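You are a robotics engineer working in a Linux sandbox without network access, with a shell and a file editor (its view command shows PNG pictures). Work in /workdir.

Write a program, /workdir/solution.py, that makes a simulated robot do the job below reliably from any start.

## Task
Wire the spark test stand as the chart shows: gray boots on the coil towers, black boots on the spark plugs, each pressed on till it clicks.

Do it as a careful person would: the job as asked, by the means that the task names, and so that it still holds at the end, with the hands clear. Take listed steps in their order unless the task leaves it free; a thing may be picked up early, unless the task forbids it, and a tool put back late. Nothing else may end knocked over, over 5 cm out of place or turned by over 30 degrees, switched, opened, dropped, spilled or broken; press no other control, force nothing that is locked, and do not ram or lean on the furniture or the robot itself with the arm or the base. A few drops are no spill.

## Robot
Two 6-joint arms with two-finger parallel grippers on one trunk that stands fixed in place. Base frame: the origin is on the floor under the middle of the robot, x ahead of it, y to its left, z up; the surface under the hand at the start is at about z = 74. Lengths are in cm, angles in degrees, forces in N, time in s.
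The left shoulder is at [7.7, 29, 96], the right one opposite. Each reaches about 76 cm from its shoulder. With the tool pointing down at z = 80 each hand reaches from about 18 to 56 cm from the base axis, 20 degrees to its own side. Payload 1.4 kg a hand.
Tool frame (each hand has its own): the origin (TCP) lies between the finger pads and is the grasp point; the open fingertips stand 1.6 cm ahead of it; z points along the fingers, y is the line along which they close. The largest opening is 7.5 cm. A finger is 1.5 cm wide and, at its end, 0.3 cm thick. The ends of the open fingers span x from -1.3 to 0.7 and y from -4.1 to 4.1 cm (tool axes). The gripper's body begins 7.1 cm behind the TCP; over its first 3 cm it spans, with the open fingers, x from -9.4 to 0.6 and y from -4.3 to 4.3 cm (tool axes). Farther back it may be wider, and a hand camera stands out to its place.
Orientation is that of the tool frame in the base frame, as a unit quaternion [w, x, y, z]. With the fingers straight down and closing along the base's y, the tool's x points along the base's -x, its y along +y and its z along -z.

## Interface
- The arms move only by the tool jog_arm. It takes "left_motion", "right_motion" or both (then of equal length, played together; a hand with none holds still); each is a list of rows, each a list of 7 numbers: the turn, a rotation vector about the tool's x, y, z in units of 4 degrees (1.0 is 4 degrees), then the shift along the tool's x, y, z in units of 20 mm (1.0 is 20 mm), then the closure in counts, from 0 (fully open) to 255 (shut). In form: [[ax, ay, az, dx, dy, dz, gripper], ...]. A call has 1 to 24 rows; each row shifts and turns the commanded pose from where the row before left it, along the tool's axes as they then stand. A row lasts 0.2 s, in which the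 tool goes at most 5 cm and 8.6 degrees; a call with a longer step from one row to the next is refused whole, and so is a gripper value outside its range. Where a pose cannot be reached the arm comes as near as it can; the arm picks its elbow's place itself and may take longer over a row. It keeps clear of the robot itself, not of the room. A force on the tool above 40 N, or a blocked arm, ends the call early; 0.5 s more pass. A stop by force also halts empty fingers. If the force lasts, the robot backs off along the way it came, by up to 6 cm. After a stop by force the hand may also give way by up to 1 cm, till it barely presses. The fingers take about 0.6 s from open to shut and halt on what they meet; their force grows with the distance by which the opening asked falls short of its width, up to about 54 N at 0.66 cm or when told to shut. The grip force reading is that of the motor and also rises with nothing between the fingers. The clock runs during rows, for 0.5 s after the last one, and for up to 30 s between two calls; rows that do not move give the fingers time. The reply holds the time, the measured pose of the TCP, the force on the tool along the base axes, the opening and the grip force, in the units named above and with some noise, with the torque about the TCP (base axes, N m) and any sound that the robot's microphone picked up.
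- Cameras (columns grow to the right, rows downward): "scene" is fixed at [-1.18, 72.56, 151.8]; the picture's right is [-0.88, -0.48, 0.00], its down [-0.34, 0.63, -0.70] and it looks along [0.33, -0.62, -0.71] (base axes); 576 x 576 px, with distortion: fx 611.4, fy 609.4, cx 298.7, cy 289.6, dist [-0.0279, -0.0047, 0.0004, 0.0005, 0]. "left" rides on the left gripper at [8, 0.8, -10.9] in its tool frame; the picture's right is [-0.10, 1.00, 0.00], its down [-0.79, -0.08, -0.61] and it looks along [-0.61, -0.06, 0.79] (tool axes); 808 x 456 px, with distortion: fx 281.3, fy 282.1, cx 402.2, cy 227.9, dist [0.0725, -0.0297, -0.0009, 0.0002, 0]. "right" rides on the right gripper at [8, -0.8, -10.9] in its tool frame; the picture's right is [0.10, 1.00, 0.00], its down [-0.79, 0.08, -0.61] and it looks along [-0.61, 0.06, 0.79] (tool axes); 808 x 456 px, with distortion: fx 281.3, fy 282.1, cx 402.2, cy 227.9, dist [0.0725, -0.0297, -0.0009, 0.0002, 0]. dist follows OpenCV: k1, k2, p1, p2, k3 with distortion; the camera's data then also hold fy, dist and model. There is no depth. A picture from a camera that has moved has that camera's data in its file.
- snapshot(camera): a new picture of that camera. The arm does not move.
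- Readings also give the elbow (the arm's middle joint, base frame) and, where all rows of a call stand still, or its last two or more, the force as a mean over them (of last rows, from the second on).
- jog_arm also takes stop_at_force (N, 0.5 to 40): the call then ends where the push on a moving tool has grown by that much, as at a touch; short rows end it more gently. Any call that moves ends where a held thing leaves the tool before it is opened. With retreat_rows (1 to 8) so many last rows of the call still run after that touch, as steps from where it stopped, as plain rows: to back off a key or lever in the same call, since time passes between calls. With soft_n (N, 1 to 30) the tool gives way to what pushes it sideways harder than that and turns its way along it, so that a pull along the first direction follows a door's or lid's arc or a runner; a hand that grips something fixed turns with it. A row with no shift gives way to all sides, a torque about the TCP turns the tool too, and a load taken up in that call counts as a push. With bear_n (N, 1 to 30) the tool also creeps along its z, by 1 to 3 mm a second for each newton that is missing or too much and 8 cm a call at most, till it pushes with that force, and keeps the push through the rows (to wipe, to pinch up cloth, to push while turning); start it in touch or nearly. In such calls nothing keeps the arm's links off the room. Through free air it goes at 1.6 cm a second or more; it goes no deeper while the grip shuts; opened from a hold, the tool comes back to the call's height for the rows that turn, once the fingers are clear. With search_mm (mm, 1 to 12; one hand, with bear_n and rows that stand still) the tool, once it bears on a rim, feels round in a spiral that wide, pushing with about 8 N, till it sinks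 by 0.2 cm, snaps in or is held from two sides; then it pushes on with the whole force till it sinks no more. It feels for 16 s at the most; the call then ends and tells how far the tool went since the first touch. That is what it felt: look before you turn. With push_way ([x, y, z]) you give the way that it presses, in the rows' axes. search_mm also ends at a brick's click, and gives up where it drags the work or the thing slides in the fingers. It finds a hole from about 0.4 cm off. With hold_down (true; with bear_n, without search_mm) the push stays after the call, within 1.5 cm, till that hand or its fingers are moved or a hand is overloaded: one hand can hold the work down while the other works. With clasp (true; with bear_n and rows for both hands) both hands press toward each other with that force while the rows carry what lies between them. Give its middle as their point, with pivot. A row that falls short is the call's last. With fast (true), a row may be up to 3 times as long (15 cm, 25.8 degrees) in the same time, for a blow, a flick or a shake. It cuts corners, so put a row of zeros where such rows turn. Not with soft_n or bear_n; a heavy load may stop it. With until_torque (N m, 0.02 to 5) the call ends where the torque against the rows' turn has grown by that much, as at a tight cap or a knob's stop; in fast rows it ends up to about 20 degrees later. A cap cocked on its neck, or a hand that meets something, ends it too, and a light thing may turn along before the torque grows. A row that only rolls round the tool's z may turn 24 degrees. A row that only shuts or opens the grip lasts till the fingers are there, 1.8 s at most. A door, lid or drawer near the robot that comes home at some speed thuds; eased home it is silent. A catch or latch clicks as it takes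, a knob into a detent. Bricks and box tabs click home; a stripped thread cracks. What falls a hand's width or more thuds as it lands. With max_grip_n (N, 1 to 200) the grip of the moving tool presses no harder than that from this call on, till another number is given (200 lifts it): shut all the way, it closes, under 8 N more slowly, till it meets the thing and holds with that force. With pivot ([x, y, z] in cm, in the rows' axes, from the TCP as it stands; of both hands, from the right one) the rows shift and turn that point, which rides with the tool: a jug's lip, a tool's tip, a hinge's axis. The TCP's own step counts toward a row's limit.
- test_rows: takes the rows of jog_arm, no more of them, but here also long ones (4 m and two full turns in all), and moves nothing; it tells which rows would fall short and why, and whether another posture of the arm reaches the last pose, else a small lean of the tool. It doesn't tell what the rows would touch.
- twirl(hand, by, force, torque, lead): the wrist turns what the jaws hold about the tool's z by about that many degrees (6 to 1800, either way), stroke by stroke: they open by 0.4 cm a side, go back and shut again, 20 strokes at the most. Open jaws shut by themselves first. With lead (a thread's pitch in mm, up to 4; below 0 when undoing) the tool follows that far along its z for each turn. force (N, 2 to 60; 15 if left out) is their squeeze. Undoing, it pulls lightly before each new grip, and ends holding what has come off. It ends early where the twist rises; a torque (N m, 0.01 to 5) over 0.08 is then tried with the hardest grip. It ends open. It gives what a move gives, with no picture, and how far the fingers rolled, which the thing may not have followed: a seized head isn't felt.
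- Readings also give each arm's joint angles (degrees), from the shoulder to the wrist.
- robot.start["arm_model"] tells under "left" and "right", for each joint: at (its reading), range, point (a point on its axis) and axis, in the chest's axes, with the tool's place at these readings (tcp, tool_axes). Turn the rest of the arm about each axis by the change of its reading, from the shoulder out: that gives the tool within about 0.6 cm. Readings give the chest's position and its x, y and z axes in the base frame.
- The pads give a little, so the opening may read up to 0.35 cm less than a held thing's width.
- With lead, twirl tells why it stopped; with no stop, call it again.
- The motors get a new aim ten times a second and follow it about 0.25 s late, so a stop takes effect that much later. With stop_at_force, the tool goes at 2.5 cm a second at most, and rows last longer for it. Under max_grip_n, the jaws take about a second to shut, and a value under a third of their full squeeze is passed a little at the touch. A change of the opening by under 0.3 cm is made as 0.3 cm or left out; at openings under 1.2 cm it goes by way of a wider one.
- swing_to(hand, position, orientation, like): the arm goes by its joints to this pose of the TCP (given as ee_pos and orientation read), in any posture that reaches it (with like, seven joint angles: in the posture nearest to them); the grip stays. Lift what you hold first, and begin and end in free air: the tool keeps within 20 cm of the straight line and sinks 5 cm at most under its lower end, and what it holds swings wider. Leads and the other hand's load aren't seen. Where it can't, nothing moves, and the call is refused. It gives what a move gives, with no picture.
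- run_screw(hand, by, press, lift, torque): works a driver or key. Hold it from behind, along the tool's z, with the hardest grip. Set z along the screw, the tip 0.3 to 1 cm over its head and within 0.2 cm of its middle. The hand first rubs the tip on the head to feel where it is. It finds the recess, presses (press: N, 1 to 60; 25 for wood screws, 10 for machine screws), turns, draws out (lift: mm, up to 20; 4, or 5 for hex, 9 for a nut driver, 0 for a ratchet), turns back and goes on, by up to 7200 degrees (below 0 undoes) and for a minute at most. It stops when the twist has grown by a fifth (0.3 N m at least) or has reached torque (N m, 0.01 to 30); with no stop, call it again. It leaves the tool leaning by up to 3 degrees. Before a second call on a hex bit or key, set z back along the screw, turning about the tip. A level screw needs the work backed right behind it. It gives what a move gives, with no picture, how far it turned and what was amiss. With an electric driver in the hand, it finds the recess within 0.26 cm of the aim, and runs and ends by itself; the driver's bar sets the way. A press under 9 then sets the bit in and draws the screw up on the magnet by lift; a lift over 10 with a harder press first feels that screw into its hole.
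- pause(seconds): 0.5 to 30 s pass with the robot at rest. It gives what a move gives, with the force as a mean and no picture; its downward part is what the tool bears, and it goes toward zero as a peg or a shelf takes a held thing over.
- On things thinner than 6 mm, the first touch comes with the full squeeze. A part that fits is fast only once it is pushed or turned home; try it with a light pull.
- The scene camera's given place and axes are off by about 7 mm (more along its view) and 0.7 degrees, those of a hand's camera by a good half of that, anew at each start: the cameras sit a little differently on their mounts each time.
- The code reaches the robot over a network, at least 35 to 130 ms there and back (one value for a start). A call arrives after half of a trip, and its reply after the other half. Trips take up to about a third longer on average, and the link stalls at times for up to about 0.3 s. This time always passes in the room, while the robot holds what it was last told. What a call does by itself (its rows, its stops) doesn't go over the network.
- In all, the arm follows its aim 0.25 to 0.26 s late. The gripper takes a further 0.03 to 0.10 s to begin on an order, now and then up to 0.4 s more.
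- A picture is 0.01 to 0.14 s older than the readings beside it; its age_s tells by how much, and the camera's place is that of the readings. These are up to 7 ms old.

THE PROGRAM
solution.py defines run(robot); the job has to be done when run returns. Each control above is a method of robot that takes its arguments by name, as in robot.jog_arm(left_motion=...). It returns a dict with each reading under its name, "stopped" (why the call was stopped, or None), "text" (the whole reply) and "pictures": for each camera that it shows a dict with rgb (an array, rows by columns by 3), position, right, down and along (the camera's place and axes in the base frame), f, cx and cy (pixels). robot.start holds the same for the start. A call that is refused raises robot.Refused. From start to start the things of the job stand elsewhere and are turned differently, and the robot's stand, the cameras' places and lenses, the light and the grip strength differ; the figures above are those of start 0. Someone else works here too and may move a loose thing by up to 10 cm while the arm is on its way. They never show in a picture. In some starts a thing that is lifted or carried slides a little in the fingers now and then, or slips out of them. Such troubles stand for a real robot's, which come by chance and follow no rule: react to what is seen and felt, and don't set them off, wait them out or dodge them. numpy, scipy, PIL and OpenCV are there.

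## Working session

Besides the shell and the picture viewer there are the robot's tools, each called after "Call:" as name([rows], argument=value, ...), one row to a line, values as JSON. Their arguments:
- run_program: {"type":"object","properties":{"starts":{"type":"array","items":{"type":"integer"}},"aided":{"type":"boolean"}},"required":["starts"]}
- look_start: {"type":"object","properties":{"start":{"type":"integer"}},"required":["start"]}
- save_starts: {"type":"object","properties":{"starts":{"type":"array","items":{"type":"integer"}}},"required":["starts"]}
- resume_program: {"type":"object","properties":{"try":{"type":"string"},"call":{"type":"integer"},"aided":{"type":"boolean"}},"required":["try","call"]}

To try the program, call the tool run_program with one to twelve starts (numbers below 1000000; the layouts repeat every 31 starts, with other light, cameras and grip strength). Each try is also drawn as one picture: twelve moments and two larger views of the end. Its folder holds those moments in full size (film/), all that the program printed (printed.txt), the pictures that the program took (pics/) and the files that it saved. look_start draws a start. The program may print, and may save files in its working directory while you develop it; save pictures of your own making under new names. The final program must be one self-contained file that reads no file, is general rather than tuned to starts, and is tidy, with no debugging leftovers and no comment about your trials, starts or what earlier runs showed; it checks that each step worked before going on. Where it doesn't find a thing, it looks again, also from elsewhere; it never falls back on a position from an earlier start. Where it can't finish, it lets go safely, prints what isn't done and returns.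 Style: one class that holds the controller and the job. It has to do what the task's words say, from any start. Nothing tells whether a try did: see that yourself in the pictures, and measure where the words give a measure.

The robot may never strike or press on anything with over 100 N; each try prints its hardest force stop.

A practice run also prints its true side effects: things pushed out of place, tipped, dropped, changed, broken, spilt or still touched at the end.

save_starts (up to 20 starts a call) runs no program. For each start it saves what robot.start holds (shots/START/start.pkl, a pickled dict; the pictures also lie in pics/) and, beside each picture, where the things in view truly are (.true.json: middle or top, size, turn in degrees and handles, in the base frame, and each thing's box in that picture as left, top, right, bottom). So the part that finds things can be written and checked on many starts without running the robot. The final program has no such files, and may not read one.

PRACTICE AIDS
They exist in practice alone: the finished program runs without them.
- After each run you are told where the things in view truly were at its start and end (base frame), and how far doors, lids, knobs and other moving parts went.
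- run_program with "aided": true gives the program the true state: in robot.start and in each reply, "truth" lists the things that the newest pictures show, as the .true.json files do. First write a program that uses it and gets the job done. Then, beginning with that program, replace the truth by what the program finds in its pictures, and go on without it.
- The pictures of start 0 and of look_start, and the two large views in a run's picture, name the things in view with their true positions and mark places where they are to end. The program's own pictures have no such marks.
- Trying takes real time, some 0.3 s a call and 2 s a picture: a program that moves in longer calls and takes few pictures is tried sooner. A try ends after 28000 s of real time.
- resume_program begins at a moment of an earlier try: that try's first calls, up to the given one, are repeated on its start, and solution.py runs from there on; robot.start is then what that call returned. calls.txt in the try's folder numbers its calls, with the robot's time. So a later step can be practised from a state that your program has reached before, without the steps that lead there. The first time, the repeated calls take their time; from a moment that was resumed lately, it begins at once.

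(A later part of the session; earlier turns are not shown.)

```bash
cd /workdir; ls; ls src dev runs; wc -l src/*.py dev/*.py; cat src/a_head.py src/b_vision.py
```

```text
dev
pics
runs
shots
solution.py
src
start0
dev:
ba0.py
base.py
e1.py
e2.py
e3.py
e4.py
e5.py
e6.py
e7.py
e8.py
fing0.py
fing1.py
fing2.py
geo.py
items.pkl
lib.py
m_scene0.png
m_scene18.png
m_scene27.png
m_scene9.png
mont.py
mounts.pkl
stand_fit.py
t1.py
t2.py
t3.py
t4.py
t5.py
t6.py
view.py
z.png
z2.png
zoom.py

runs:
002_start1
004_start1
005_start1
006_start1
007_start1
008_start1
009_start1
010_start1
011_start0
011_start10
011_start2
011_start3
011_start5
011_start6
011_start7
011_start9

src:
a_head.py
b_vision.py
c_arm.py
d_hand.py
e_stand.py
   55 src/a_head.py
  266 src/b_vision.py
   66 src/c_arm.py
   69 src/d_hand.py
   60 src/e_stand.py
   33 dev/ba0.py
   45 dev/base.py
   18 dev/e1.py
   15 dev/e2.py
   10 dev/e3.py
   11 dev/e4.py
   20 dev/e5.py
   13 dev/e6.py
   19 dev/e7.py
   18 dev/e8.py
   26 dev/fing0.py
   50 dev/fing1.py
   44 dev/fing2.py
   16 dev/geo.py
   17 dev/lib.py
   11 dev/mont.py
   47 dev/stand_fit.py
    8 dev/t1.py
    5 dev/t2.py
   20 dev/t3.py
   12 dev/t4.py
   24 dev/t5.py
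   31 dev/t6.py
   11 dev/view.py
   14 dev/zoom.py
 1054 total
import itertools

import cv2
import numpy as np
from scipy import ndimage
from scipy.spatial.transform import Rotation

cv2.setNumThreads(1)
X, Y, Z = np.eye(3)
TABLE = 74.0


# ---------------------------------------------------------------- geometry

def unit(v):
    v = np.asarray(v, float)
    return v / np.maximum(np.linalg.norm(v, axis=-1, keepdims=True), 1e-12)


def turn(vector):
    """Rotation matrix of a rotation vector in radians."""
    return cv2.Rodrigues(np.asarray(vector, float))[0]


def turn_of(matrix):
    return Rotation.from_matrix(matrix).as_rotvec()


def frame(rotation=np.eye(3), origin=(0, 0, 0)):
    pose = np.eye(4)
    pose[:3, :3], pose[:3, 3] = rotation, origin
    return pose


def inverse(pose):
    return frame(pose[:3, :3].T, -pose[:3, :3].T @ pose[:3, 3])


def apply(pose, points):
    return np.asarray(points, float) @ pose[:3, :3].T + pose[:3, 3]


def nudge(step):
    """Small motion: rotation vector, then shift."""
    return frame(turn(step[:3]), step[3:6])


def step_of(pose):
    return np.r_[turn_of(pose[:3, :3]), pose[:3, 3]]


def across(axis):
    """Two unit vectors square to an axis; the first one is level."""
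    first = unit(np.cross(Z if abs(axis[2]) < 0.99 else X, axis))
    return first, np.cross(axis, first)


# ------------------------------------------------------------------ vision

TABLE_SHADE = 0.65


class View:
    """One picture with its lens, the camera's pose and the maps derived from it."""

    def __init__(self, picture):
        self.rgb = np.asarray(picture["rgb"])
        self.focal = np.array([picture["f"], picture.get("fy", picture["f"])], float)
        self.centre = np.array([picture["cx"], picture["cy"]], float)
        self.dist = np.asarray(picture.get("dist", np.zeros(5)), float)
        left, _, right = np.linalg.svd(np.array([picture[k] for k in ("right", "down", "along")], float).T)
        self.read = frame(left @ right, picture["position"])
        self.pose = self.read.copy()
        self.colour = cv2.GaussianBlur(self.rgb.astype(np.float32), (0, 0), 0.6)
        self.light = self.colour.mean(axis=2)
        red, green, blue = np.moveaxis(self.colour, 2, 0)
        self.redness = (red - 2 * green + blue) / (red + 25)
        self.red = (self.redness > 0.3) & (red - green > 22) & (red > 1.5 * blue)
        self.hidden = np.zeros(self.light.shape, bool)

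    def pixels(self, local):
        """Pixels of points given in the camera's own frame; far outside if they are behind it."""
        depth = local[..., 2:]
        flat = local[..., :2] / np.maximum(depth, 1e-3)
        x, y = flat[..., 0], flat[..., 1]
        rr = np.minimum(x * x + y * y, 2.9)
        k1, k2, p1, p2, k3 = self.dist
        gain = 1 + rr * (k1 + rr * (k2 + rr * k3))
        bent = np.stack([x * gain + 2 * p1 * x * y + p2 * (rr + 2 * x * x),
                         y * gain + 2 * p2 * x * y + p1 * (rr + 2 * y * y)], axis=-1)
        return np.where(depth > 0.3, np.clip(bent, -9, 9) * self.focal + self.centre, -9999.0)

    def project(self, points):
        return self.pixels((np.asarray(points, float) - self.pose[:3, 3]) @ self.pose[:3, :3])

    def rays(self, pixels):
        """Unit rays through pixels, in the frame that the pose refers to."""
        pixels = np.asarray(pixels, float)
        local = np.concatenate([(pixels - self.centre) / self.focal, np.ones(pixels.shape[:-1] + (1,))], axis=-1)
        for _ in range(8):
            local[..., :2] += (pixels - self.pixels(local)) / self.focal
        return unit(local) @ self.pose[:3, :3].T

    def at_height(self, pixels, height):
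        rays, eye = self.rays(pixels), self.pose[:3, 3]
        return eye + rays * ((height - eye[2]) / np.minimum(rays[..., 2:], -1e-3))

    def sample(self, image, pixels):
        spots = np.asarray(pixels, np.float32).reshape(-1, 2)
        padded = np.zeros((-(-max(len(spots), 1) // 1024) * 1024, 2), np.float32)
        padded[:len(spots)] = spots
        values = cv2.remap(image, padded.reshape(-1, 1024, 2), None, cv2.INTER_LINEAR,
                           borderMode=cv2.BORDER_REPLICATE)
        return values.reshape((-1,) + image.shape[2:])[:len(spots)].reshape(pixels.shape[:-1] + image.shape[2:])

    def flagged(self, mask, pixels):
        """Whether pixels lie on a mask or outside the picture."""
        column, row = np.moveaxis(np.rint(pixels).astype(int), -1, 0)
        rows, columns = mask.shape
        outside = (column < 2) | (row < 2) | (column >= columns - 2) | (row >= rows - 2)
        return outside | mask[np.clip(row, 0, rows - 1), np.clip(column, 0, columns - 1)]


def grown(mask, pixels):
    kernel = cv2.getStructuringElement(cv2.MORPH_ELLIPSE, (2 * pixels + 1,) * 2)
    return cv2.dilate(mask.astype(np.uint8), kernel) > 0


class Model:
    """Boxes and turned shapes, each with a shade from 0 (black) to 1 (white)."""

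    def __init__(self):
        self.boxes, self.cones = [], []

    def box(self, x, y, z, shade, edges=True):
        self.boxes.append((np.array([x[0], y[0], z[0]]), np.array([x[1], y[1], z[1]]), shade, edges))

    def turned(self, origin, axis, profile, shade, edges=True):
        for (s0, r0), (s1, r1) in zip(profile, profile[1:]):
            if s1 > s0:
                self.cones.append((np.asarray(origin) + s0 * axis, axis, s1 - s0, r0, r1, shade, edges))

    def cast(self, eye, rays):
        """Distance to, and shade of, what each ray meets first; the table's where it meets nothing."""
        rays = rays.astype(np.float32)
        reach, shades = [np.full((len(rays), 1), 1e3, np.float32)], [TABLE_SHADE]
        if self.boxes:
            low, high, shade, _ = map(np.array, zip(*self.boxes))
            slope = 1 / np.where(np.abs(rays) < 1e-9, 1e-9, rays)
            near, far = np.full((2, len(rays), len(low)), [[[0.0]], [[1e3]]], np.float32)
            for k in range(3):
                ends = [np.outer(slope[:, k], (side[:, k] - eye[k]).astype(np.float32)) for side in (low, high)]
                near, far = np.maximum(near, np.minimum(*ends)), np.minimum(far, np.maximum(*ends))
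            reach.append(np.where(near < far, near, 2e3))
            shades += list(shade)
        if self.cones:
            base, axis, length, r0, r1, shade, _ = map(np.array, zip(*self.cones))
            middle = base + axis * length[:, None] / 2 - eye
            bound = np.maximum(r0, r1) ** 2 + length ** 2 / 4
            ray, k = np.nonzero((middle ** 2).sum(1) - (rays @ middle.T) ** 2 < bound)
            offset, way = eye - base[k], rays[ray].astype(float)
            s, ds = (offset * axis[k]).sum(1), (way * axis[k]).sum(1) + 1e-12
            taper = ((r1 - r0) / length)[k]
            radius = r0[k] + taper * s
            a = 1 - ds ** 2 * (1 + taper ** 2)
            b = (offset * way).sum(1) - s * ds - radius * taper * ds
            c = (offset ** 2).sum(1) - s ** 2 - radius ** 2
            enter, leave = np.sort([-s / ds, (length[k] - s) / ds], axis=0)
            wall = (-b - np.sqrt(np.maximum(b * b - a * c, 0))) / a
            hit = np.where((b * b > a * c) & (wall > enter) & (wall < leave), wall, 2e3)
            hit = np.where(a * enter ** 2 + 2 * b * enter + c < 0, enter, hit)
            table = np.full((len(rays), len(base)), 2e3, np.float32)
            table[ray, k] = np.where(hit > 0, hit, 2e3)
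            reach.append(table)
            shades += list(shade)
        reach = np.hstack(reach)
        first = reach.argmin(axis=1)
        return reach[np.arange(len(rays)), first], np.array(shades)[first]

    def edges(self, eye, counts=None):
        """Points and tangents along all edges and outlines as seen from the eye, hidden or not."""
        points, tangents = [], []
        for low, high, _, drawn in self.boxes:
            for k in range(3) if drawn else ():
                count = int(round(high[k] - low[k]) * 1.5)
                i, j = (k + 1) % 3, (k + 2) % 3
                for u, v in itertools.product((low[i], high[i]), (low[j], high[j])):
                    line = np.zeros((count, 3))
                    line[:, k], line[:, i], line[:, j] = np.linspace(low[k] + 0.4, high[k] - 0.4, count), u, v
                    points.append(line)
                    tangents.append(np.tile(np.eye(3)[k], (count, 1)))
        drawn = [cone[:5] for cone in self.cones if cone[6]]
        if drawn:
            outline = turned_edges(eye, *map(np.array, zip(*drawn)))
            points.append(outline[0].reshape(-1, 3))
            tangents.append(outline[1].reshape(-1, 3))
        return np.vstack(points), np.vstack(tangents)


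def turned_edges(eye, base, axis, length, r0, r1, along=3, around=10):
    """For each cone: points and tangents on its two outlines, then on its two rims."""
    offset = eye - base
    s = (offset * axis).sum(1)
    flat = offset - s[:, None] * axis
    toward = unit(flat)
    aside = np.cross(axis, toward)
    cosine = np.clip((r0 + (r1 - r0) / length * s) / (np.linalg.norm(flat, axis=1) + 1e-9), -1, 1)[:, None]
    share = ((np.arange(along) + 0.5) / along)[None, :, None]
    angle = ((np.arange(around) + 0.5) * 2 * np.pi / around)[None, :, None]
    tip = base + axis * length[:, None]
    points, tangents = [], []
    for sign in (1, -1):
        radial = cosine * toward + sign * np.sqrt(1 - cosine ** 2) * aside
        start, end = base + r0[:, None] * radial, tip + r1[:, None] * radial
        points.append(start[:, None] + share * (end - start)[:, None])
        tangents.append(np.repeat(unit(end - start)[:, None], along, axis=1))
    for middle, radius in ((base, r0), (tip, r1)):
        radial = np.cos(angle) * toward[:, None] + np.sin(angle) * aside[:, None]
        points.append(middle[:, None] + radius[:, None, None] * radial)
        tangents.append(np.cross(axis[:, None], radial))
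    return np.concatenate(points, axis=1), np.concatenate(tangents, axis=1)


def normals_in(view, points, tangents):
    """Pixels of edge points and the edges' unit normals in the picture."""
    pixels = view.project(points)
    way = unit(view.project(points + 0.02 * tangents) - pixels)
    return pixels, np.stack([-way[:, 1], way[:, 0]], axis=1)


def clear_edges(view, model, blocked):
    """The model's edges that show with contrast: their indices, points, tangents and signs."""
    eye = view.pose[:3, 3]
    points, tangents = model.edges(eye)
    pixels, normals = normals_in(view, points, tangents)
    index = np.flatnonzero(~view.flagged(blocked, pixels))
    distance = np.linalg.norm(points[index] - eye, axis=1)
    index = index[model.cast(eye, unit(points[index] - eye))[0] > distance - 0.25]
    beside = pixels[index, None] + np.array([-2.2, -0.5, 0.5, 2.2])[:, None] * normals[index, None]
    shade = model.cast(eye, view.rays(beside).reshape(-1, 3))[1].reshape(-1, 4)
    inner, outer = shade[:, 2] - shade[:, 1], shade[:, 3] - shade[:, 0]
    keep = (np.abs(inner) > 0.21) & (outer * np.sign(inner) > 0.21)
    index = index[keep]
    return index, points[index], tangents[index], np.sign(inner[keep])


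def edge_profiles(view, pixels, normals, signs, span, blocked):
    """How much like the expected edge the picture is, every half pixel along each normal."""
    offsets = np.arange(-span - 1, span + 1.01, 0.5)
    spots = pixels[:, None] + offsets[:, None] * normals[:, None]
    sideways = np.stack([normals[:, 1], -normals[:, 0]], axis=1)[:, None]
    light = sum(view.sample(view.light, spots + k * sideways) for k in (-1, 0, 1)) / 3
    slope = (light[:, 4:] - light[:, :-4]) * signs[:, None]
    slope = np.where(signs[:, None] == 0, np.abs(light[:, 4:] - light[:, :-4]), slope)
    contrast = slope / (light[:, 4:] + light[:, :-4] + 20)
    return offsets[2:-2], slope, np.where(view.flagged(blocked, spots[:, 2:-2]), 0, contrast)


def edge_peaks(offsets, slope, contrast, least=0.03):
    """Offsets and strengths (0 to 1) of the local maxima in each profile."""
    before, here, after = slope[:, :-2], slope[:, 1:-1], slope[:, 2:]
    peak = (here >= before) & (here > after) & (contrast[:, 1:-1] > least)
    shift = 0.25 * (before - after) / np.minimum(before - 2 * here + after, -1e-6)
    strength = np.where(peak, np.tanh(contrast[:, 1:-1] / (4 * least)), 0)
    best = np.argsort(-strength, axis=1)[:, :8]
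    return (np.take_along_axis(offsets[1:-1] + np.clip(shift, -0.5, 0.5), best, axis=1),
            np.take_along_axis(strength, best, axis=1))


def settle(jacobian, places, strength, widths, prior, pull, step):
    """Parameter step that brings edges onto peaks, by softly matching them at shrinking widths.

    prior is the information matrix and pull the step that it favours. Returns the step, the
    information that the edges give, and each edge's weight.
    """
    for width in widths:
        miss = places - (jacobian @ step)[:, None]
        belief = strength * np.exp(-0.5 * (miss / width) ** 2)
        total = belief.sum(axis=1)
        weight = total / (total + 0.15)
        aim = (belief * places).sum(axis=1) / np.maximum(total, 1e-9)
        scaled = jacobian.T * (weight / (width + 0.4) ** 2)
        step = np.linalg.solve(scaled @ jacobian + prior, scaled @ aim + prior @ pull)
    return step, scaled @ jacobian, weight


def pose_jacobian(view, points, normals):
    """How far edge points move along their normals as the camera is nudged."""
    local = apply(inverse(view.pose), points)
    pixels = view.pixels(local)
    return np.stack([((view.pixels(apply(nudge(-1e-4 * e), local)) - pixels) * normals).sum(1) / 1e-4
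                     for e in np.eye(6)], axis=1)


def track(view, model, blocked, span, spread):
    """Refine the view's pose on the model's edges; spread is how far it may be off (rad, cm).

    Returns the share of edges found, their number and the pose's information matrix.
    """
    first = view.pose.copy()
    prior = np.diag(np.repeat(spread, 3) ** -2.0)
    result = 0.0, 0, prior
    for reach in (span, 4):
        _, points, tangents, signs = clear_edges(view, model, blocked)
        if len(points) < 25:
            break
        pixels, normals = normals_in(view, points, tangents)
        jacobian = pose_jacobian(view, points, normals)
        places, strength = edge_peaks(*edge_profiles(view, pixels, normals, signs, reach, blocked))
        pull = step_of(inverse(view.pose) @ first)
        start = np.zeros(6)
        if reach > 4:
            grid = np.arange(-0.7 * reach, 0.71 * reach, 1.5) / view.focal[0]
            steps = np.array([(a, b, 0, 0, 0, 0) for a in grid for b in grid])
            miss = places[None].astype(np.float32) - (steps @ jacobian.T)[:, :, None].astype(np.float32)
            start = steps[(strength * (np.abs(miss) < 2)).max(axis=2).sum(axis=1).argmax()]
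        widths = (3, 3, 2.2, 2.2, 1.6, 1.6, 1.2, 1.2, 0.9, 0.9) if reach > 4 else (1.2, 1.2, 0.9, 0.7, 0.7, 0.6, 0.6)
        step, information, weight = settle(jacobian, places, strength, widths, prior, pull, start)
        view.pose = view.pose @ nudge(step)
        result = float((weight > 0.5).mean()), int((weight > 0.5).sum()), information
    return result
```

```bash
cd /workdir; cat src/c_arm.py src/d_hand.py src/e_stand.py
```

```text
# --------------------------------------------------------------- kinematics

HANDS = {"left": 1, "right": -1}
DOWN = np.diag([-1.0, 1.0, -1.0])
BASE = np.array([6.0, 30.0, 96.0])
WRIST = np.array([-4.42, 0.0, -16.62])
SHOULDER, UPPER_ARM, FOREARM, LINK, CROOK = 2.0, 26.4, 25.22, 7.4, np.radians(13.76)
LIMITS = np.radians([[-148, 173], [-88, 118], [2, 175], [-88, 88], [2, 178], [-118, 118]])


def about(axis, angles):
    """Rotation matrices about a coordinate axis (0, 1 or 2), for any array of angles."""
    angles = np.asarray(angles, float)
    i, j = (axis + 1) % 3, (axis + 2) % 3
    matrices = np.zeros(angles.shape + (3, 3))
    matrices[..., axis, axis] = 1
    matrices[..., i, i] = matrices[..., j, j] = np.cos(angles)
    matrices[..., j, i], matrices[..., i, j] = np.sin(angles), -np.sin(angles)
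    return matrices


def attitude(yaw=0.0, pitch=0.0, roll=0.0):
    """Tool axes: fingers down, tipped ahead by pitch, leant about the heading by roll (degrees)."""
    return about(2, np.radians(yaw)) @ about(0, np.radians(roll)) @ about(1, -np.radians(pitch)) @ DOWN


def mirrored(hand, poses):
    """The right arm is the mirror image of the left one."""
    flip = np.array([1, HANDS[hand], 1, 1])
    return poses * flip * flip[:, None]


def joints_for(hand, poses):
    """Joint angles for tool poses, and how far (rad) they stay from a limit; negative out of reach."""
    poses = mirrored(hand, poses)
    wrist = poses[..., :3, 3] + poses[..., :3, :3] @ WRIST - BASE
    azimuth = np.arctan2(wrist[..., 1], wrist[..., 0])
    local = about(2, -azimuth) @ poses[..., :3, :3] @ DOWN
    dip = np.arctan2(local[..., 0, 2], local[..., 2, 2])
    out = np.hypot(wrist[..., 0], wrist[..., 1]) - SHOULDER + LINK * np.sin(dip)
    up = wrist[..., 2] + LINK * np.cos(dip)
    cosine = (out ** 2 + up ** 2 - UPPER_ARM ** 2 - FOREARM ** 2) / (2 * UPPER_ARM * FOREARM)
    bend = np.arccos(np.clip(cosine, -1, 1))
    lift = np.arctan2(out, up) - np.arctan2(FOREARM * np.sin(bend), UPPER_ARM + FOREARM * np.cos(bend))
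    joints = np.stack([-azimuth, lift, bend + CROOK, np.pi + dip - lift - bend - CROOK,
                       np.arccos(np.clip(local[..., 1, 2], -1, 1)),
                       np.arctan2(local[..., 1, 0], local[..., 1, 1])], axis=-1)
    room = np.minimum(joints - LIMITS[:, 0], LIMITS[:, 1] - joints).min(axis=-1)
    return joints, np.minimum(room, 3 * (0.97 - cosine))


def chain(hand, joints):
    """Tool pose for joint angles, with each joint's axis and a point on it."""
    heading = about(2, -joints[0])
    slopes = np.cumsum(joints[1:4]) - [0, CROOK, 0]
    links = np.array([UPPER_ARM, FOREARM, LINK])[:, None] * np.stack([np.sin(slopes), 0 * slopes, np.cos(slopes)], 1)
    knees = BASE + np.cumsum(np.vstack([SHOULDER * X, links]), axis=0) @ heading.T
    dipped = heading @ about(1, slopes[2] - np.pi)
    leant = dipped @ about(0, joints[4] - np.pi / 2)
    axes = leant @ about(2, joints[5]) @ DOWN
    flip = np.array([1, HANDS[hand], 1])
    spins = np.array([-Z, heading[:, 1], heading[:, 1], heading[:, 1], dipped[:, 0], leant[:, 2]])
    return (mirrored(hand, frame(axes, knees[3] - axes @ WRIST)), spins * flip * HANDS[hand],
            np.vstack([BASE, knees, knees[3]]) * flip)


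# -------------------------------------------------------------------- hand

FINGER_BACK = 0.68
FINGER = np.array([[1.31, -0.87, 0.22], [-1.38, -3.0, 0.75], [-5.3, -7.1, 2.45], [-7.1, -9.4, 2.45]])  # z, x, thickness


def finger_corners(gap, side):
    """Corners of a finger's cross-sections, from the tip to the root."""
    return np.array([[(x, side * (gap / 2 + y), z) for x in (FINGER_BACK, front) for y in (0, thickness)]
                     for z, front, thickness in FINGER])


def hand_mask(view, gap):
    """Where the hand shows in its own camera; the view's pose is in the tool frame."""
    solids = [np.array(list(itertools.product((-9.4, 0.8), (-4.5, 4.5), (-10.0, -6.2))))]
    for side in (1, -1):
        corners = finger_corners(gap, side)
        solids += [corners[:2], corners[1:]]
    mask = np.zeros(view.light.shape, np.uint8)
    for solid in solids:
        outline = cv2.convexHull(np.rint(view.project(solid.reshape(-1, 3))).astype(np.int32))
        cv2.fillConvexPoly(mask, outline, 1)
    return mask > 0


def finger_edges(view, gap):
    """Points on the fingers' outlines, their pixels, normals and the signs of their contrast."""
    outer = [(FINGER_BACK, 0.22, 1.31), (FINGER_BACK, 0.746, -1.38), (FINGER_BACK, 1.705, -3.67)]
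    tip = [(FINGER_BACK, 0, 1.31), (FINGER_BACK, 0.22, 1.31)]
    inner = [(-0.87, 0.106, 1.31), (-2.59, 0.106, -0.7), (-4.17, 0.106, -3.3)]
    lines = [(outer, (14, 22), -Y), (tip, (3,), -Z)] + [(inner, (8, 10), Y)] * (gap > 1)
    points, tangents, inward = [], [], []
    for side, (line, counts, way) in itertools.product((1, -1), lines):
        line = (np.array(line) + [0, gap / 2, 0]) * [1, side, 1]
        for start, end, count in zip(line, line[1:], counts):
            points.append(start + np.linspace(0.15, 0.85, count)[:, None] * (end - start))
            tangents.append(np.tile(unit(end - start), (count, 1)))
            inward.append(np.tile(way * [1, side, 1], (count, 1)))
    points = np.vstack(points)
    pixels, normals = normals_in(view, points, np.vstack(tangents))
    return points, pixels, normals, -np.sign(((view.project(points + 0.05 * np.vstack(inward)) - pixels) * normals).sum(1))


def find_mount(shots, nominal):
    """The camera's true place on the tool, from the fingers' outlines in (view, gap) pairs."""
    shifts = np.array(list(itertools.product(*(np.arange(-r, r + 0.01, r / 11) for r in (1.2, 1.2, 2.2)))))
    score = 0
    for view, gap in shots:
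        view.pose = nominal
        points, _, normals, signs = (part[::3] for part in finger_edges(view, gap))
        level = cv2.GaussianBlur(np.log(view.light + 15), (0, 0), 1.5)
        slope = np.dstack([cv2.Sobel(level, cv2.CV_32F, 1, 0), cv2.Sobel(level, cv2.CV_32F, 0, 1)])
        pixels = view.pixels(apply(inverse(nominal), points)[None] - shifts[:, None])
        score = score + np.tanh((view.sample(slope, pixels) * normals).sum(2) * signs).sum(1)
    mount = nominal @ frame(origin=shifts[score.argmax()])
    prior = np.diag(np.repeat((0.006, 0.6), 3) ** -2.0)
    for reach in (5, 3):
        parts = []
        for view, gap in shots:
            view.pose = mount
            points, pixels, normals, signs = finger_edges(view, gap)
            profiles = edge_profiles(view, pixels, normals, signs, reach, view.red)
            parts.append((pose_jacobian(view, points, normals), *edge_peaks(*profiles)))
        step, _, weight = settle(*map(np.vstack, zip(*parts)), (2, 2, 1.5, 1, 1, 0.7, 0.7), prior,
                                 step_of(inverse(mount) @ nominal), np.zeros(6))
        mount = mount @ nudge(step)
    return mount, float((weight > 0.5).mean())


# ------------------------------------------------------------------- stand

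def find_stand(view, model, blocked):
    """The stand's pose on the table that matches the picture's shades best, and their correlation."""
    eye, level = view.pose[:3, 3], cv2.GaussianBlur(np.log(view.light + 15), (0, 0), 1.5)
    best, match = np.array([39.0, 0.0, 0.0]), 0.0
    for spans, counts in (((15, 20, 0.3), (25, 33, 7)), ((2.5, 2.5, 0.1), (11, 11, 9))):
        local_eye = about(2, -best[2]) @ (eye - [best[0], best[1], TABLE])
        aims = np.array([(x, y, 0) for x in np.arange(-3, 15, 2.0) for y in np.linspace(-23, 23, 17)]
                        + [(x, y, 11.6) for x in (11.3, 12.2) for y in np.linspace(-15, 15, 16)])
        rays = unit(aims - local_eye)
        reach, shade = model.cast(local_eye, rays)
        points = local_eye + rays * np.minimum(reach, -local_eye[2] / rays[:, 2])[:, None]
        trials = best + np.array(list(itertools.product(*(np.linspace(-s, s, n) for s, n in zip(spans, counts)))))
        placed = points @ about(2, -trials[:, 2]) + np.c_[trials[:, :2], np.full(len(trials), TABLE)][:, None]
        pixels = view.project(placed)
        used = ~view.flagged(blocked, pixels)
        seen, known = (used * (values - (used * values).sum(1, keepdims=True) / (used.sum(1, keepdims=True) + 1e-9))
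                       for values in (view.sample(level, pixels), np.log(shade)))
        score = (seen * known).sum(1) / np.sqrt((seen ** 2).sum(1) * (known ** 2).sum(1) + 1e-9)
        score *= np.minimum(used.mean(1) / 0.6, 1)
        best, match = trials[score.argmax()], score.max()
    return frame(about(2, best[2]), [best[0], best[1], TABLE]), match


def correlation(view, level, blocked, pixels, shades):
    """For each row of pixels, how well the picture's shades there go with the expected ones."""
    used = ~view.flagged(blocked, pixels)
    seen, known = (used * (values - (used * values).sum(1, keepdims=True) / (used.sum(1, keepdims=True) + 1e-9))
                   for values in (view.sample(level, pixels), np.log(shades)))
    return (seen * known).sum(1) / np.sqrt((seen ** 2).sum(1) * (known ** 2).sum(1) + 1e-9), used.mean(1)


def home_in(view, model, blocked, covariance):
    """Bring a view that may be far off near to the stand by its shades; returns their correlation."""
    eye, random = view.pose[:3, 3], np.random.default_rng(0)
    aims = random.uniform([-3, -23, 0], [15, 23, 0], (700, 3))
    aims[:250] = random.uniform([6, -18, 10], [13, 18, 11.6], (250, 3))
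    aims = aims[~view.flagged(blocked, view.project(aims))]
    if len(aims) < 60:
        return 0.0
    rays = unit(aims - eye)
    reach, shades = model.cast(eye, rays)
    reach = np.minimum(reach, -eye[2] / np.minimum(rays[:, 2], -1e-3))
    near = reach < np.linalg.norm(aims - eye, axis=1) + 22
    local, shades = apply(inverse(view.pose), eye + rays * reach[:, None])[near], shades[near]
    level = cv2.GaussianBlur(np.log(view.light + 15), (0, 0), 2)
    stiffness, mean, spread = np.linalg.inv(covariance), np.zeros(6), covariance
    for count in (900, 400, 300, 300):
        steps = random.multivariate_normal(mean, spread, count)
        steps[0] = mean
        moved = (local - steps[:, None, 3:]) @ Rotation.from_rotvec(steps[:, :3]).as_matrix()
        score, share = correlation(view, level, blocked, view.pixels(moved), shades)
        merit = score * np.minimum(share / 0.7, 1) - 0.003 * ((steps @ stiffness) * steps).sum(1)
        best = np.argsort(-merit)[:24]
        mean, spread = steps[best[:8]].mean(axis=0), 1.3 * np.cov(steps[best].T) + 0.005 * covariance
    view.pose = view.pose @ nudge(steps[best[0]])
    return float(score[best[0]])
```

```bash
cd /workdir; cat dev/lib.py dev/base.py dev/stand_fit.py dev/t6.py dev/e7.py dev/e8.py
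```

```text
import sys; sys.path.insert(0,'/workdir/dev')
import glob,pickle,time
from zoom import zoom,sn,pic,img,montage
from base import quat
for _f in sorted(glob.glob('/workdir/src/[a-w]_*.py')): exec(compile(open(_f).read(),_f,'exec'))
np.set_printoptions(precision=2,suppress=True,linewidth=200)
def rpose(r,h): return frame(quat(r[h+'_orientation']),r[h+'_ee_pos'])
def survey(s):
    out=[]
    for h,p,r in pickle.load(open(glob.glob(f'/workdir/runs/*_start{s}/survey.pkl')[0],'rb')):
        p['rgb']=cv2.imdecode(p['rgb'],1); out.append((h,p,r))
    return out
def bgr(v,s=1,g=.75): return cv2.resize((255*(v.rgb[...,::-1]/255.)**g).astype(np.uint8),None,fx=s,fy=s,interpolation=cv2.INTER_CUBIC)
def dots(im,px,s,col,r=1):
    for u in px.reshape(-1,2):
        if abs(u).max()<5000: cv2.circle(im,tuple(np.rint((u+.5)*s-.5).astype(int)),r,col,-1)
def show(ims,cols=2,scale=1,labels=None): montage(ims,cols,'/workdir/dev/z.png',scale,labels)
import numpy as np, cv2, pickle, os, time
from scipy.spatial.transform import Rotation as Rot
DOWN=np.diag([-1.,1,-1])
def rotv(v): return Rot.from_rotvec(v).as_matrix()
def tool(yaw=0,pitch=0,roll=0):
    return rotv([0,0,np.radians(yaw)])@rotv([0,-np.radians(pitch),0])@rotv([np.radians(roll),0,0])@DOWN
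def quat(q): return Rot.from_quat([q[1],q[2],q[3],q[0]]).as_matrix()
class Dev:
    def __init__(s,robot):
        s.r=robot; s.last=robot.start; s.n=0
        s.cmd={h:s.pose(h) for h in ('left','right')}
        s.grip={h:0 if s.last[h+'_finger_gap']>7 else 255 for h in ('left','right')}
    def pose(s,h): return np.array(s.last[h+'_ee_pos'],float),quat(s.last[h+'_orientation'])
    def rows(s,h,p,R,step=3.0,turn=7.0,grip=None):
        p0,R0=s.cmd[h]; p=np.array(p,float)
        w=Rot.from_matrix(R0.T@R).as_rotvec()
        n=int(max(1,np.ceil(np.linalg.norm(p-p0)/step),np.ceil(np.degrees(np.linalg.norm(w))/turn)))
        if grip is not None: s.grip[h]=grip
        out=[]
        for k in range(n):
            Rk=R0@rotv(w*k/n)
            out.append(list(np.degrees(w)/n/4)+list(Rk.T@(p-p0)/n/2)+[s.grip[h]])
        s.cmd[h]=(p,R)
        return [[float(v) for v in r] for r in out]
    def move(s,h,p,R,step=3.0,turn=7.0,grip=None,still=0,**kw):
        rows=s.rows(h,p,R,step,turn,grip)+[[0,0,0,0,0,0,s.grip[h]]]*still
        for k in range(0,len(rows),24):
            t=time.time()
            s.last=s.r.jog_arm(**{h+'_motion':rows[k:k+24]},**kw)
            s.report(h)
            if s.last['stopped'] or 'out of reach' in s.last['text']:
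                s.cmd[h]=s.pose(h); break
        return s.last
    def report(s,h):
        p,R=s.pose(h); pc,Rc=s.cmd[h]
        extra=[l for l in s.last['text'].split('\n') if not l.startswith(('t:','left_','right_','chest')) and 'joints allow' not in l]
        print(f"t={s.last['t']} {h} at",p,'err',np.round(p-pc,2),'rot',np.round(np.degrees(Rot.from_matrix(R@Rc.T).as_rotvec()),1),'F',s.last[h+'_force'],'gap',s.last[h+'_finger_gap'],s.last[h+'_gripper_force'],'q',s.last[h+'_joint angles'],s.last['stopped'],extra)
    def shut(s,h,g,n=1,**kw):
        s.grip[h]=g
        s.last=s.r.jog_arm(**{h+'_motion':[[0,0,0,0,0,0,g]]*n},**kw); s.report(h)
    def snap(s,c,tag=''):
        r=s.r.snapshot(camera=c)
        r['read']={k:v for k,v in s.last.items() if k!='pictures'}
        pickle.dump(r,open(f'snap{s.n:03d}_{c}{tag}.pkl','wb')); s.n+=1
        return r
import sys; sys.path.insert(0,'/workdir/dev')
from zoom import *
TABLE_SHADE=0.65
exec(open('/workdir/src/a_head.py').read()+open('/workdir/src/b_vision.py').read())
G=dict(px0=-0.3,px1=12.7,py=19.7,pz=0.6,kx0=2.4,kx1=6.6,ky=15.7,kz=5.7,zt=3.73,rb=0.2,zp=10.2,
 qx0=10.5,qx1=12.1,qy0=14.3,qy1=15.9,rx0=10.5,rx1=13,ry=16.6,rz0=8.8,rz1=11.6,sx0=10.8,sx1=12.8,sy=15.8,
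 lx=12.1,lz0=6.5,lz1=8.5,ly=7.0,t0=6.2,t1=6.8,t2=8.4,t3=9.7,r0=0.3,r1=0.5,r2=0.65)
def build(g):
    m=Model()
    m.box((g['px0'],g['px1']),(-g['py'],g['py']),(0,g['pz']),0.2)
    m.box((g['kx0'],g['kx1']),(-g['ky'],g['ky']),(0.6,g['kz']),0.15)
    m.box((g['rx0'],g['rx1']),(-g['ry'],g['ry']),(g['rz0'],g['rz1']),0.45)
    m.box((g['sx0'],g['sx1']),(-g['sy'],g['sy']),(g['rz1'],g['rz1']+.01),0.9)
    m.box((g['lx'],g['lx']+.3),(-14.3,14.3),(g['lz0'],g['lz1']),0.2)
    m.box((g['lx']-.01,g['lx']),(-g['ly'],g['ly']),(g['lz0']+.02,g['lz1']),0.45)
    for s in (1,-1):
        m.box((g['qx0'],g['qx1']),sorted((s*g['qy0'],s*g['qy1'])),(0.6,8.8),0.15)
        for x in (1.1,11.3): m.turned((x,s*18.25,0),Z,[(0.6,.8),(1.2,.7)],0.4,False)
    for i in range(8):
        y=14-4*i
        m.turned((0,y,g['zt']),X,[(0,.4),(.3,.58),(2.4,.62)],0.15,False)
        m.turned((0,y,g['zt']),X,[(-.01,g['rb']),(0,g['rb'])],0.5)
        m.turned((0,y,g['zp']),X,[(g['t0'],g['r0']),(g['t1'],g['r0'])],0.7,False)
        m.turned((0,y,g['zp']),X,[(g['t1'],g['r1']),(g['t2'],g['r1']),(g['t2'],g['r2']),(g['t3'],g['r2'])],0.9)
        m.turned((0,y,g['zp']),X,[(g['t3'],.8),(10.5,.8)],0.7,False)
    return m
def gripmask(v):
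    dark=(v.light<95).astype(np.uint8)
    return None
def overlay(v,m,blocked,out=None,s=2,crop=None,all_=False):
    im=cv2.resize((255*(v.rgb[...,::-1]/255.)**.7).astype(np.uint8),None,fx=s,fy=s,interpolation=cv2.INTER_CUBIC)
    _,P,T,sg=clear_edges(v,m,blocked)
    if all_:
        eye=v.pose[:3,3]; Q,_=m.edges(eye); Q=Q[m.cast(eye,unit(Q-eye))[0]>np.linalg.norm(Q-eye,axis=1)-.1]
        for u in v.project(Q): cv2.circle(im,tuple(np.rint((u+.5)*s-.5).astype(int)),1,(255,128,0),-1)
    for u in v.project(P): cv2.circle(im,tuple(np.rint((u+.5)*s-.5).astype(int)),1,(0,255,0),-1)
    if crop: im=im[crop[1]*s:crop[3]*s,crop[0]*s:crop[2]*s]
    return im
S=frame(turn([0,0,0.005]),[40.5,-6.4,74])
if __name__=='__main__':
    import time
    m=build(G); ims=[]
    for run,i in [('004',5),('004',14),('004',10),('005',3),('005',6),('005',13)]:
        v=View(pic(sn(run,i))); v.pose=inverse(S)@v.read
        t=time.time(); r=track(v,m,grown(v.red,2),16,(0.05,1.0)); print(r[:2],time.time()-t,np.round(step_of(inverse(v.read)@S@v.pose)*[57.3,57.3,57.3,1,1,1],2))
        ims.append(overlay(v,m,grown(v.red,2),all_=True,crop=(430,0,808,400) if (run,i) in (('005',3),('005',6)) else (60,100,438,420) if i!=14 else (280,100,658,420)))
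    montage(ims,3,'/workdir/dev/z.png',0.85)
from lib import *
import stand_fit as sf
m=Model(); m0=sf.build(sf.G); m.boxes,m.cones=m0.boxes,m0.cones
items=[]; ims=[]
def do(s,h,k,v,g,T,M,St,q):
    v.pose=M; bl=grown(hand_mask(v,g),3)|grown(v.red,2)
    v.pose=inverse(St)@T@M; t=time.time()
    c=home_in(v,m,bl,np.diag(np.repeat((0.045,1.2),3)**2)); t=time.time()-t
    res=track(v,m,bl,8,(0.05,1.0))
    print(f'{k}:{c:.2f} {res[0]:.2f} {res[1]}',end=' | ')
    if res[0]>.5 and res[1]>60: items.append(dict(s=s,h=h,k=k,rgb=v.rgb,pose=v.pose,bl=bl,T=T,M=M,q=q,pic=None))
    return v.pose
for s in (0,2,3,5,6,7,9,10):
    S=survey(s)
    for h in HANDS:
        shots=[(View(p),r[h+'_finger_gap'],rpose(r,h),r) for hh,p,r in S if hh==h]
        nom=inverse(shots[0][2])@shots[0][0].read
        M,q=find_mount([a[:2] for a in shots],nom); print('\n',s,h,end=' ')
        for k,(v,g,T,r) in enumerate(shots):
            if k==0:
                v.pose=M; bl=grown(hand_mask(v,g),3)|grown(v.red,2); v.pose=T@M; St,c=find_stand(v,m,bl)
            P=do(s,h,k,v,g,T,M,St,np.radians(np.delete(r[h+'_joint angles'],2)))
            if k==0: St=T@M@inverse(P)
NOM,MM,_=pickle.load(open('mounts.pkl','rb'))
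for run,ids in (('004',[0,1,2,3,4,5,6,8,11,13,14,15,16,17,20]),('005',[0,1,3,6,9,12,15,18,21,4]),('008',[0,5]),('009',[0,1,4,6,7,10]),('010',[0,4,5])):
    print('\n',run,end=' ')
    for i in ids:
        f=sn(run,i); h='left' if 'left' in f else 'right'; v=View(pic(f)); T=v.read@inverse(NOM[h]); M=NOM[h]@nudge(MM[1,h])
        r=pickle.load(open(f,'rb')).get('read'); g=r[h+'_finger_gap'] if r else (0 if i in (11,20) else 7.5)
        do(1,h,(run,i),v,g,T,M,frame(origin=[40.7,-6,74]),joints_for(h,T)[0])
print(len(items)); pickle.dump(items,open('items.pkl','wb'))
K=np.array([400,600,600,24,15,10.])
def pressed(h,T,point,F):
    q=joints_for(h,T)[0]; _,A,P=chain(h,q)
    return chain(h,q+(np.cross(A,point-P)/100)@F/K)[0]
def run(robot):
    d=Dev(robot)
    R=tool(0,30); d.cmd['left']=(np.array([43,0.2,85.3]),R); d.grip['left']=255
    for x,f in [(43.6,0),(44.2,0),(44.7,1),(45.2,2),(45.7,2),(46.2,3),(46.6,4),(47,6),(47.3,8),(47.6,11),(47.8,14),(48,17),(48,20),(48.1,24),(48.2,28)]:
        T=frame(R,[x,0.0,85.35]); C=pressed('left',T,T[:3,3]+[1,0,-1],X*f)
        d.move('left',C[:3,3],C[:3,:3],still=2)
        print('   ',x,f,'rot err',np.round(np.degrees(turn_of(d.pose('left')[1]@R.T)),1),d.last['left_mean force'])
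        if f in (1,6): d.snap('left')
        if 'snap' in d.last['text'] or d.last['stopped']: break
    d.snap('left')
    p=d.pose('left')[0]
    d.move('left',p,R,still=2)
    d.shut('left',150); d.snap('left')
    d.move('left',p+[-3,0,5],R,still=2); d.snap('left')
    d.move('left',[35,20,95],tool(-30,20),still=2); d.snap('left'); d.snap('right'); d.snap('scene')
def both(d,T,grip):
    rows={h:d.rows(h,mirrored(h,T)[:3,3],mirrored(h,T)[:3,:3],4.5,8,grip) for h in HANDS}
    n=max(len(r) for r in rows.values())+1
    for h in rows: rows[h]+=[[0,0,0,0,0,0,grip]]*(n-len(rows[h]))
    d.last=d.r.jog_arm(left_motion=rows['left'],right_motion=rows['right'])
    for h in HANDS:
        d.report(h)
        if d.last['stopped'] or 'out of reach' in d.last['text']: d.cmd[h]=d.pose(h)
    for h in HANDS:
        r=d.r.snapshot(camera=h); p=dict(r['pictures'][h]); p['rgb']=cv2.imencode('.png',p['rgb'])[1]
        LOG.append((h,p,{k:v for k,v in d.last.items() if k!='pictures'}))
LOG=[]
def run(robot):
    d=Dev(robot); t=time.time()
    for p,a,g in [((25,15,96),(0,15),255),((25,30,96),(-10,-5),140),((42,42,95),(-90,5),255),((51,36,92),(-65,20),255),((32,26,88),(-60,30),140),((24,13,90),(0,30,-25),190)]:
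        both(d,frame(attitude(*a),p),g)
    pickle.dump(LOG,open('survey.pkl','wb'))
    import sys; print('real',t,time.time(),os.cpu_count())
```

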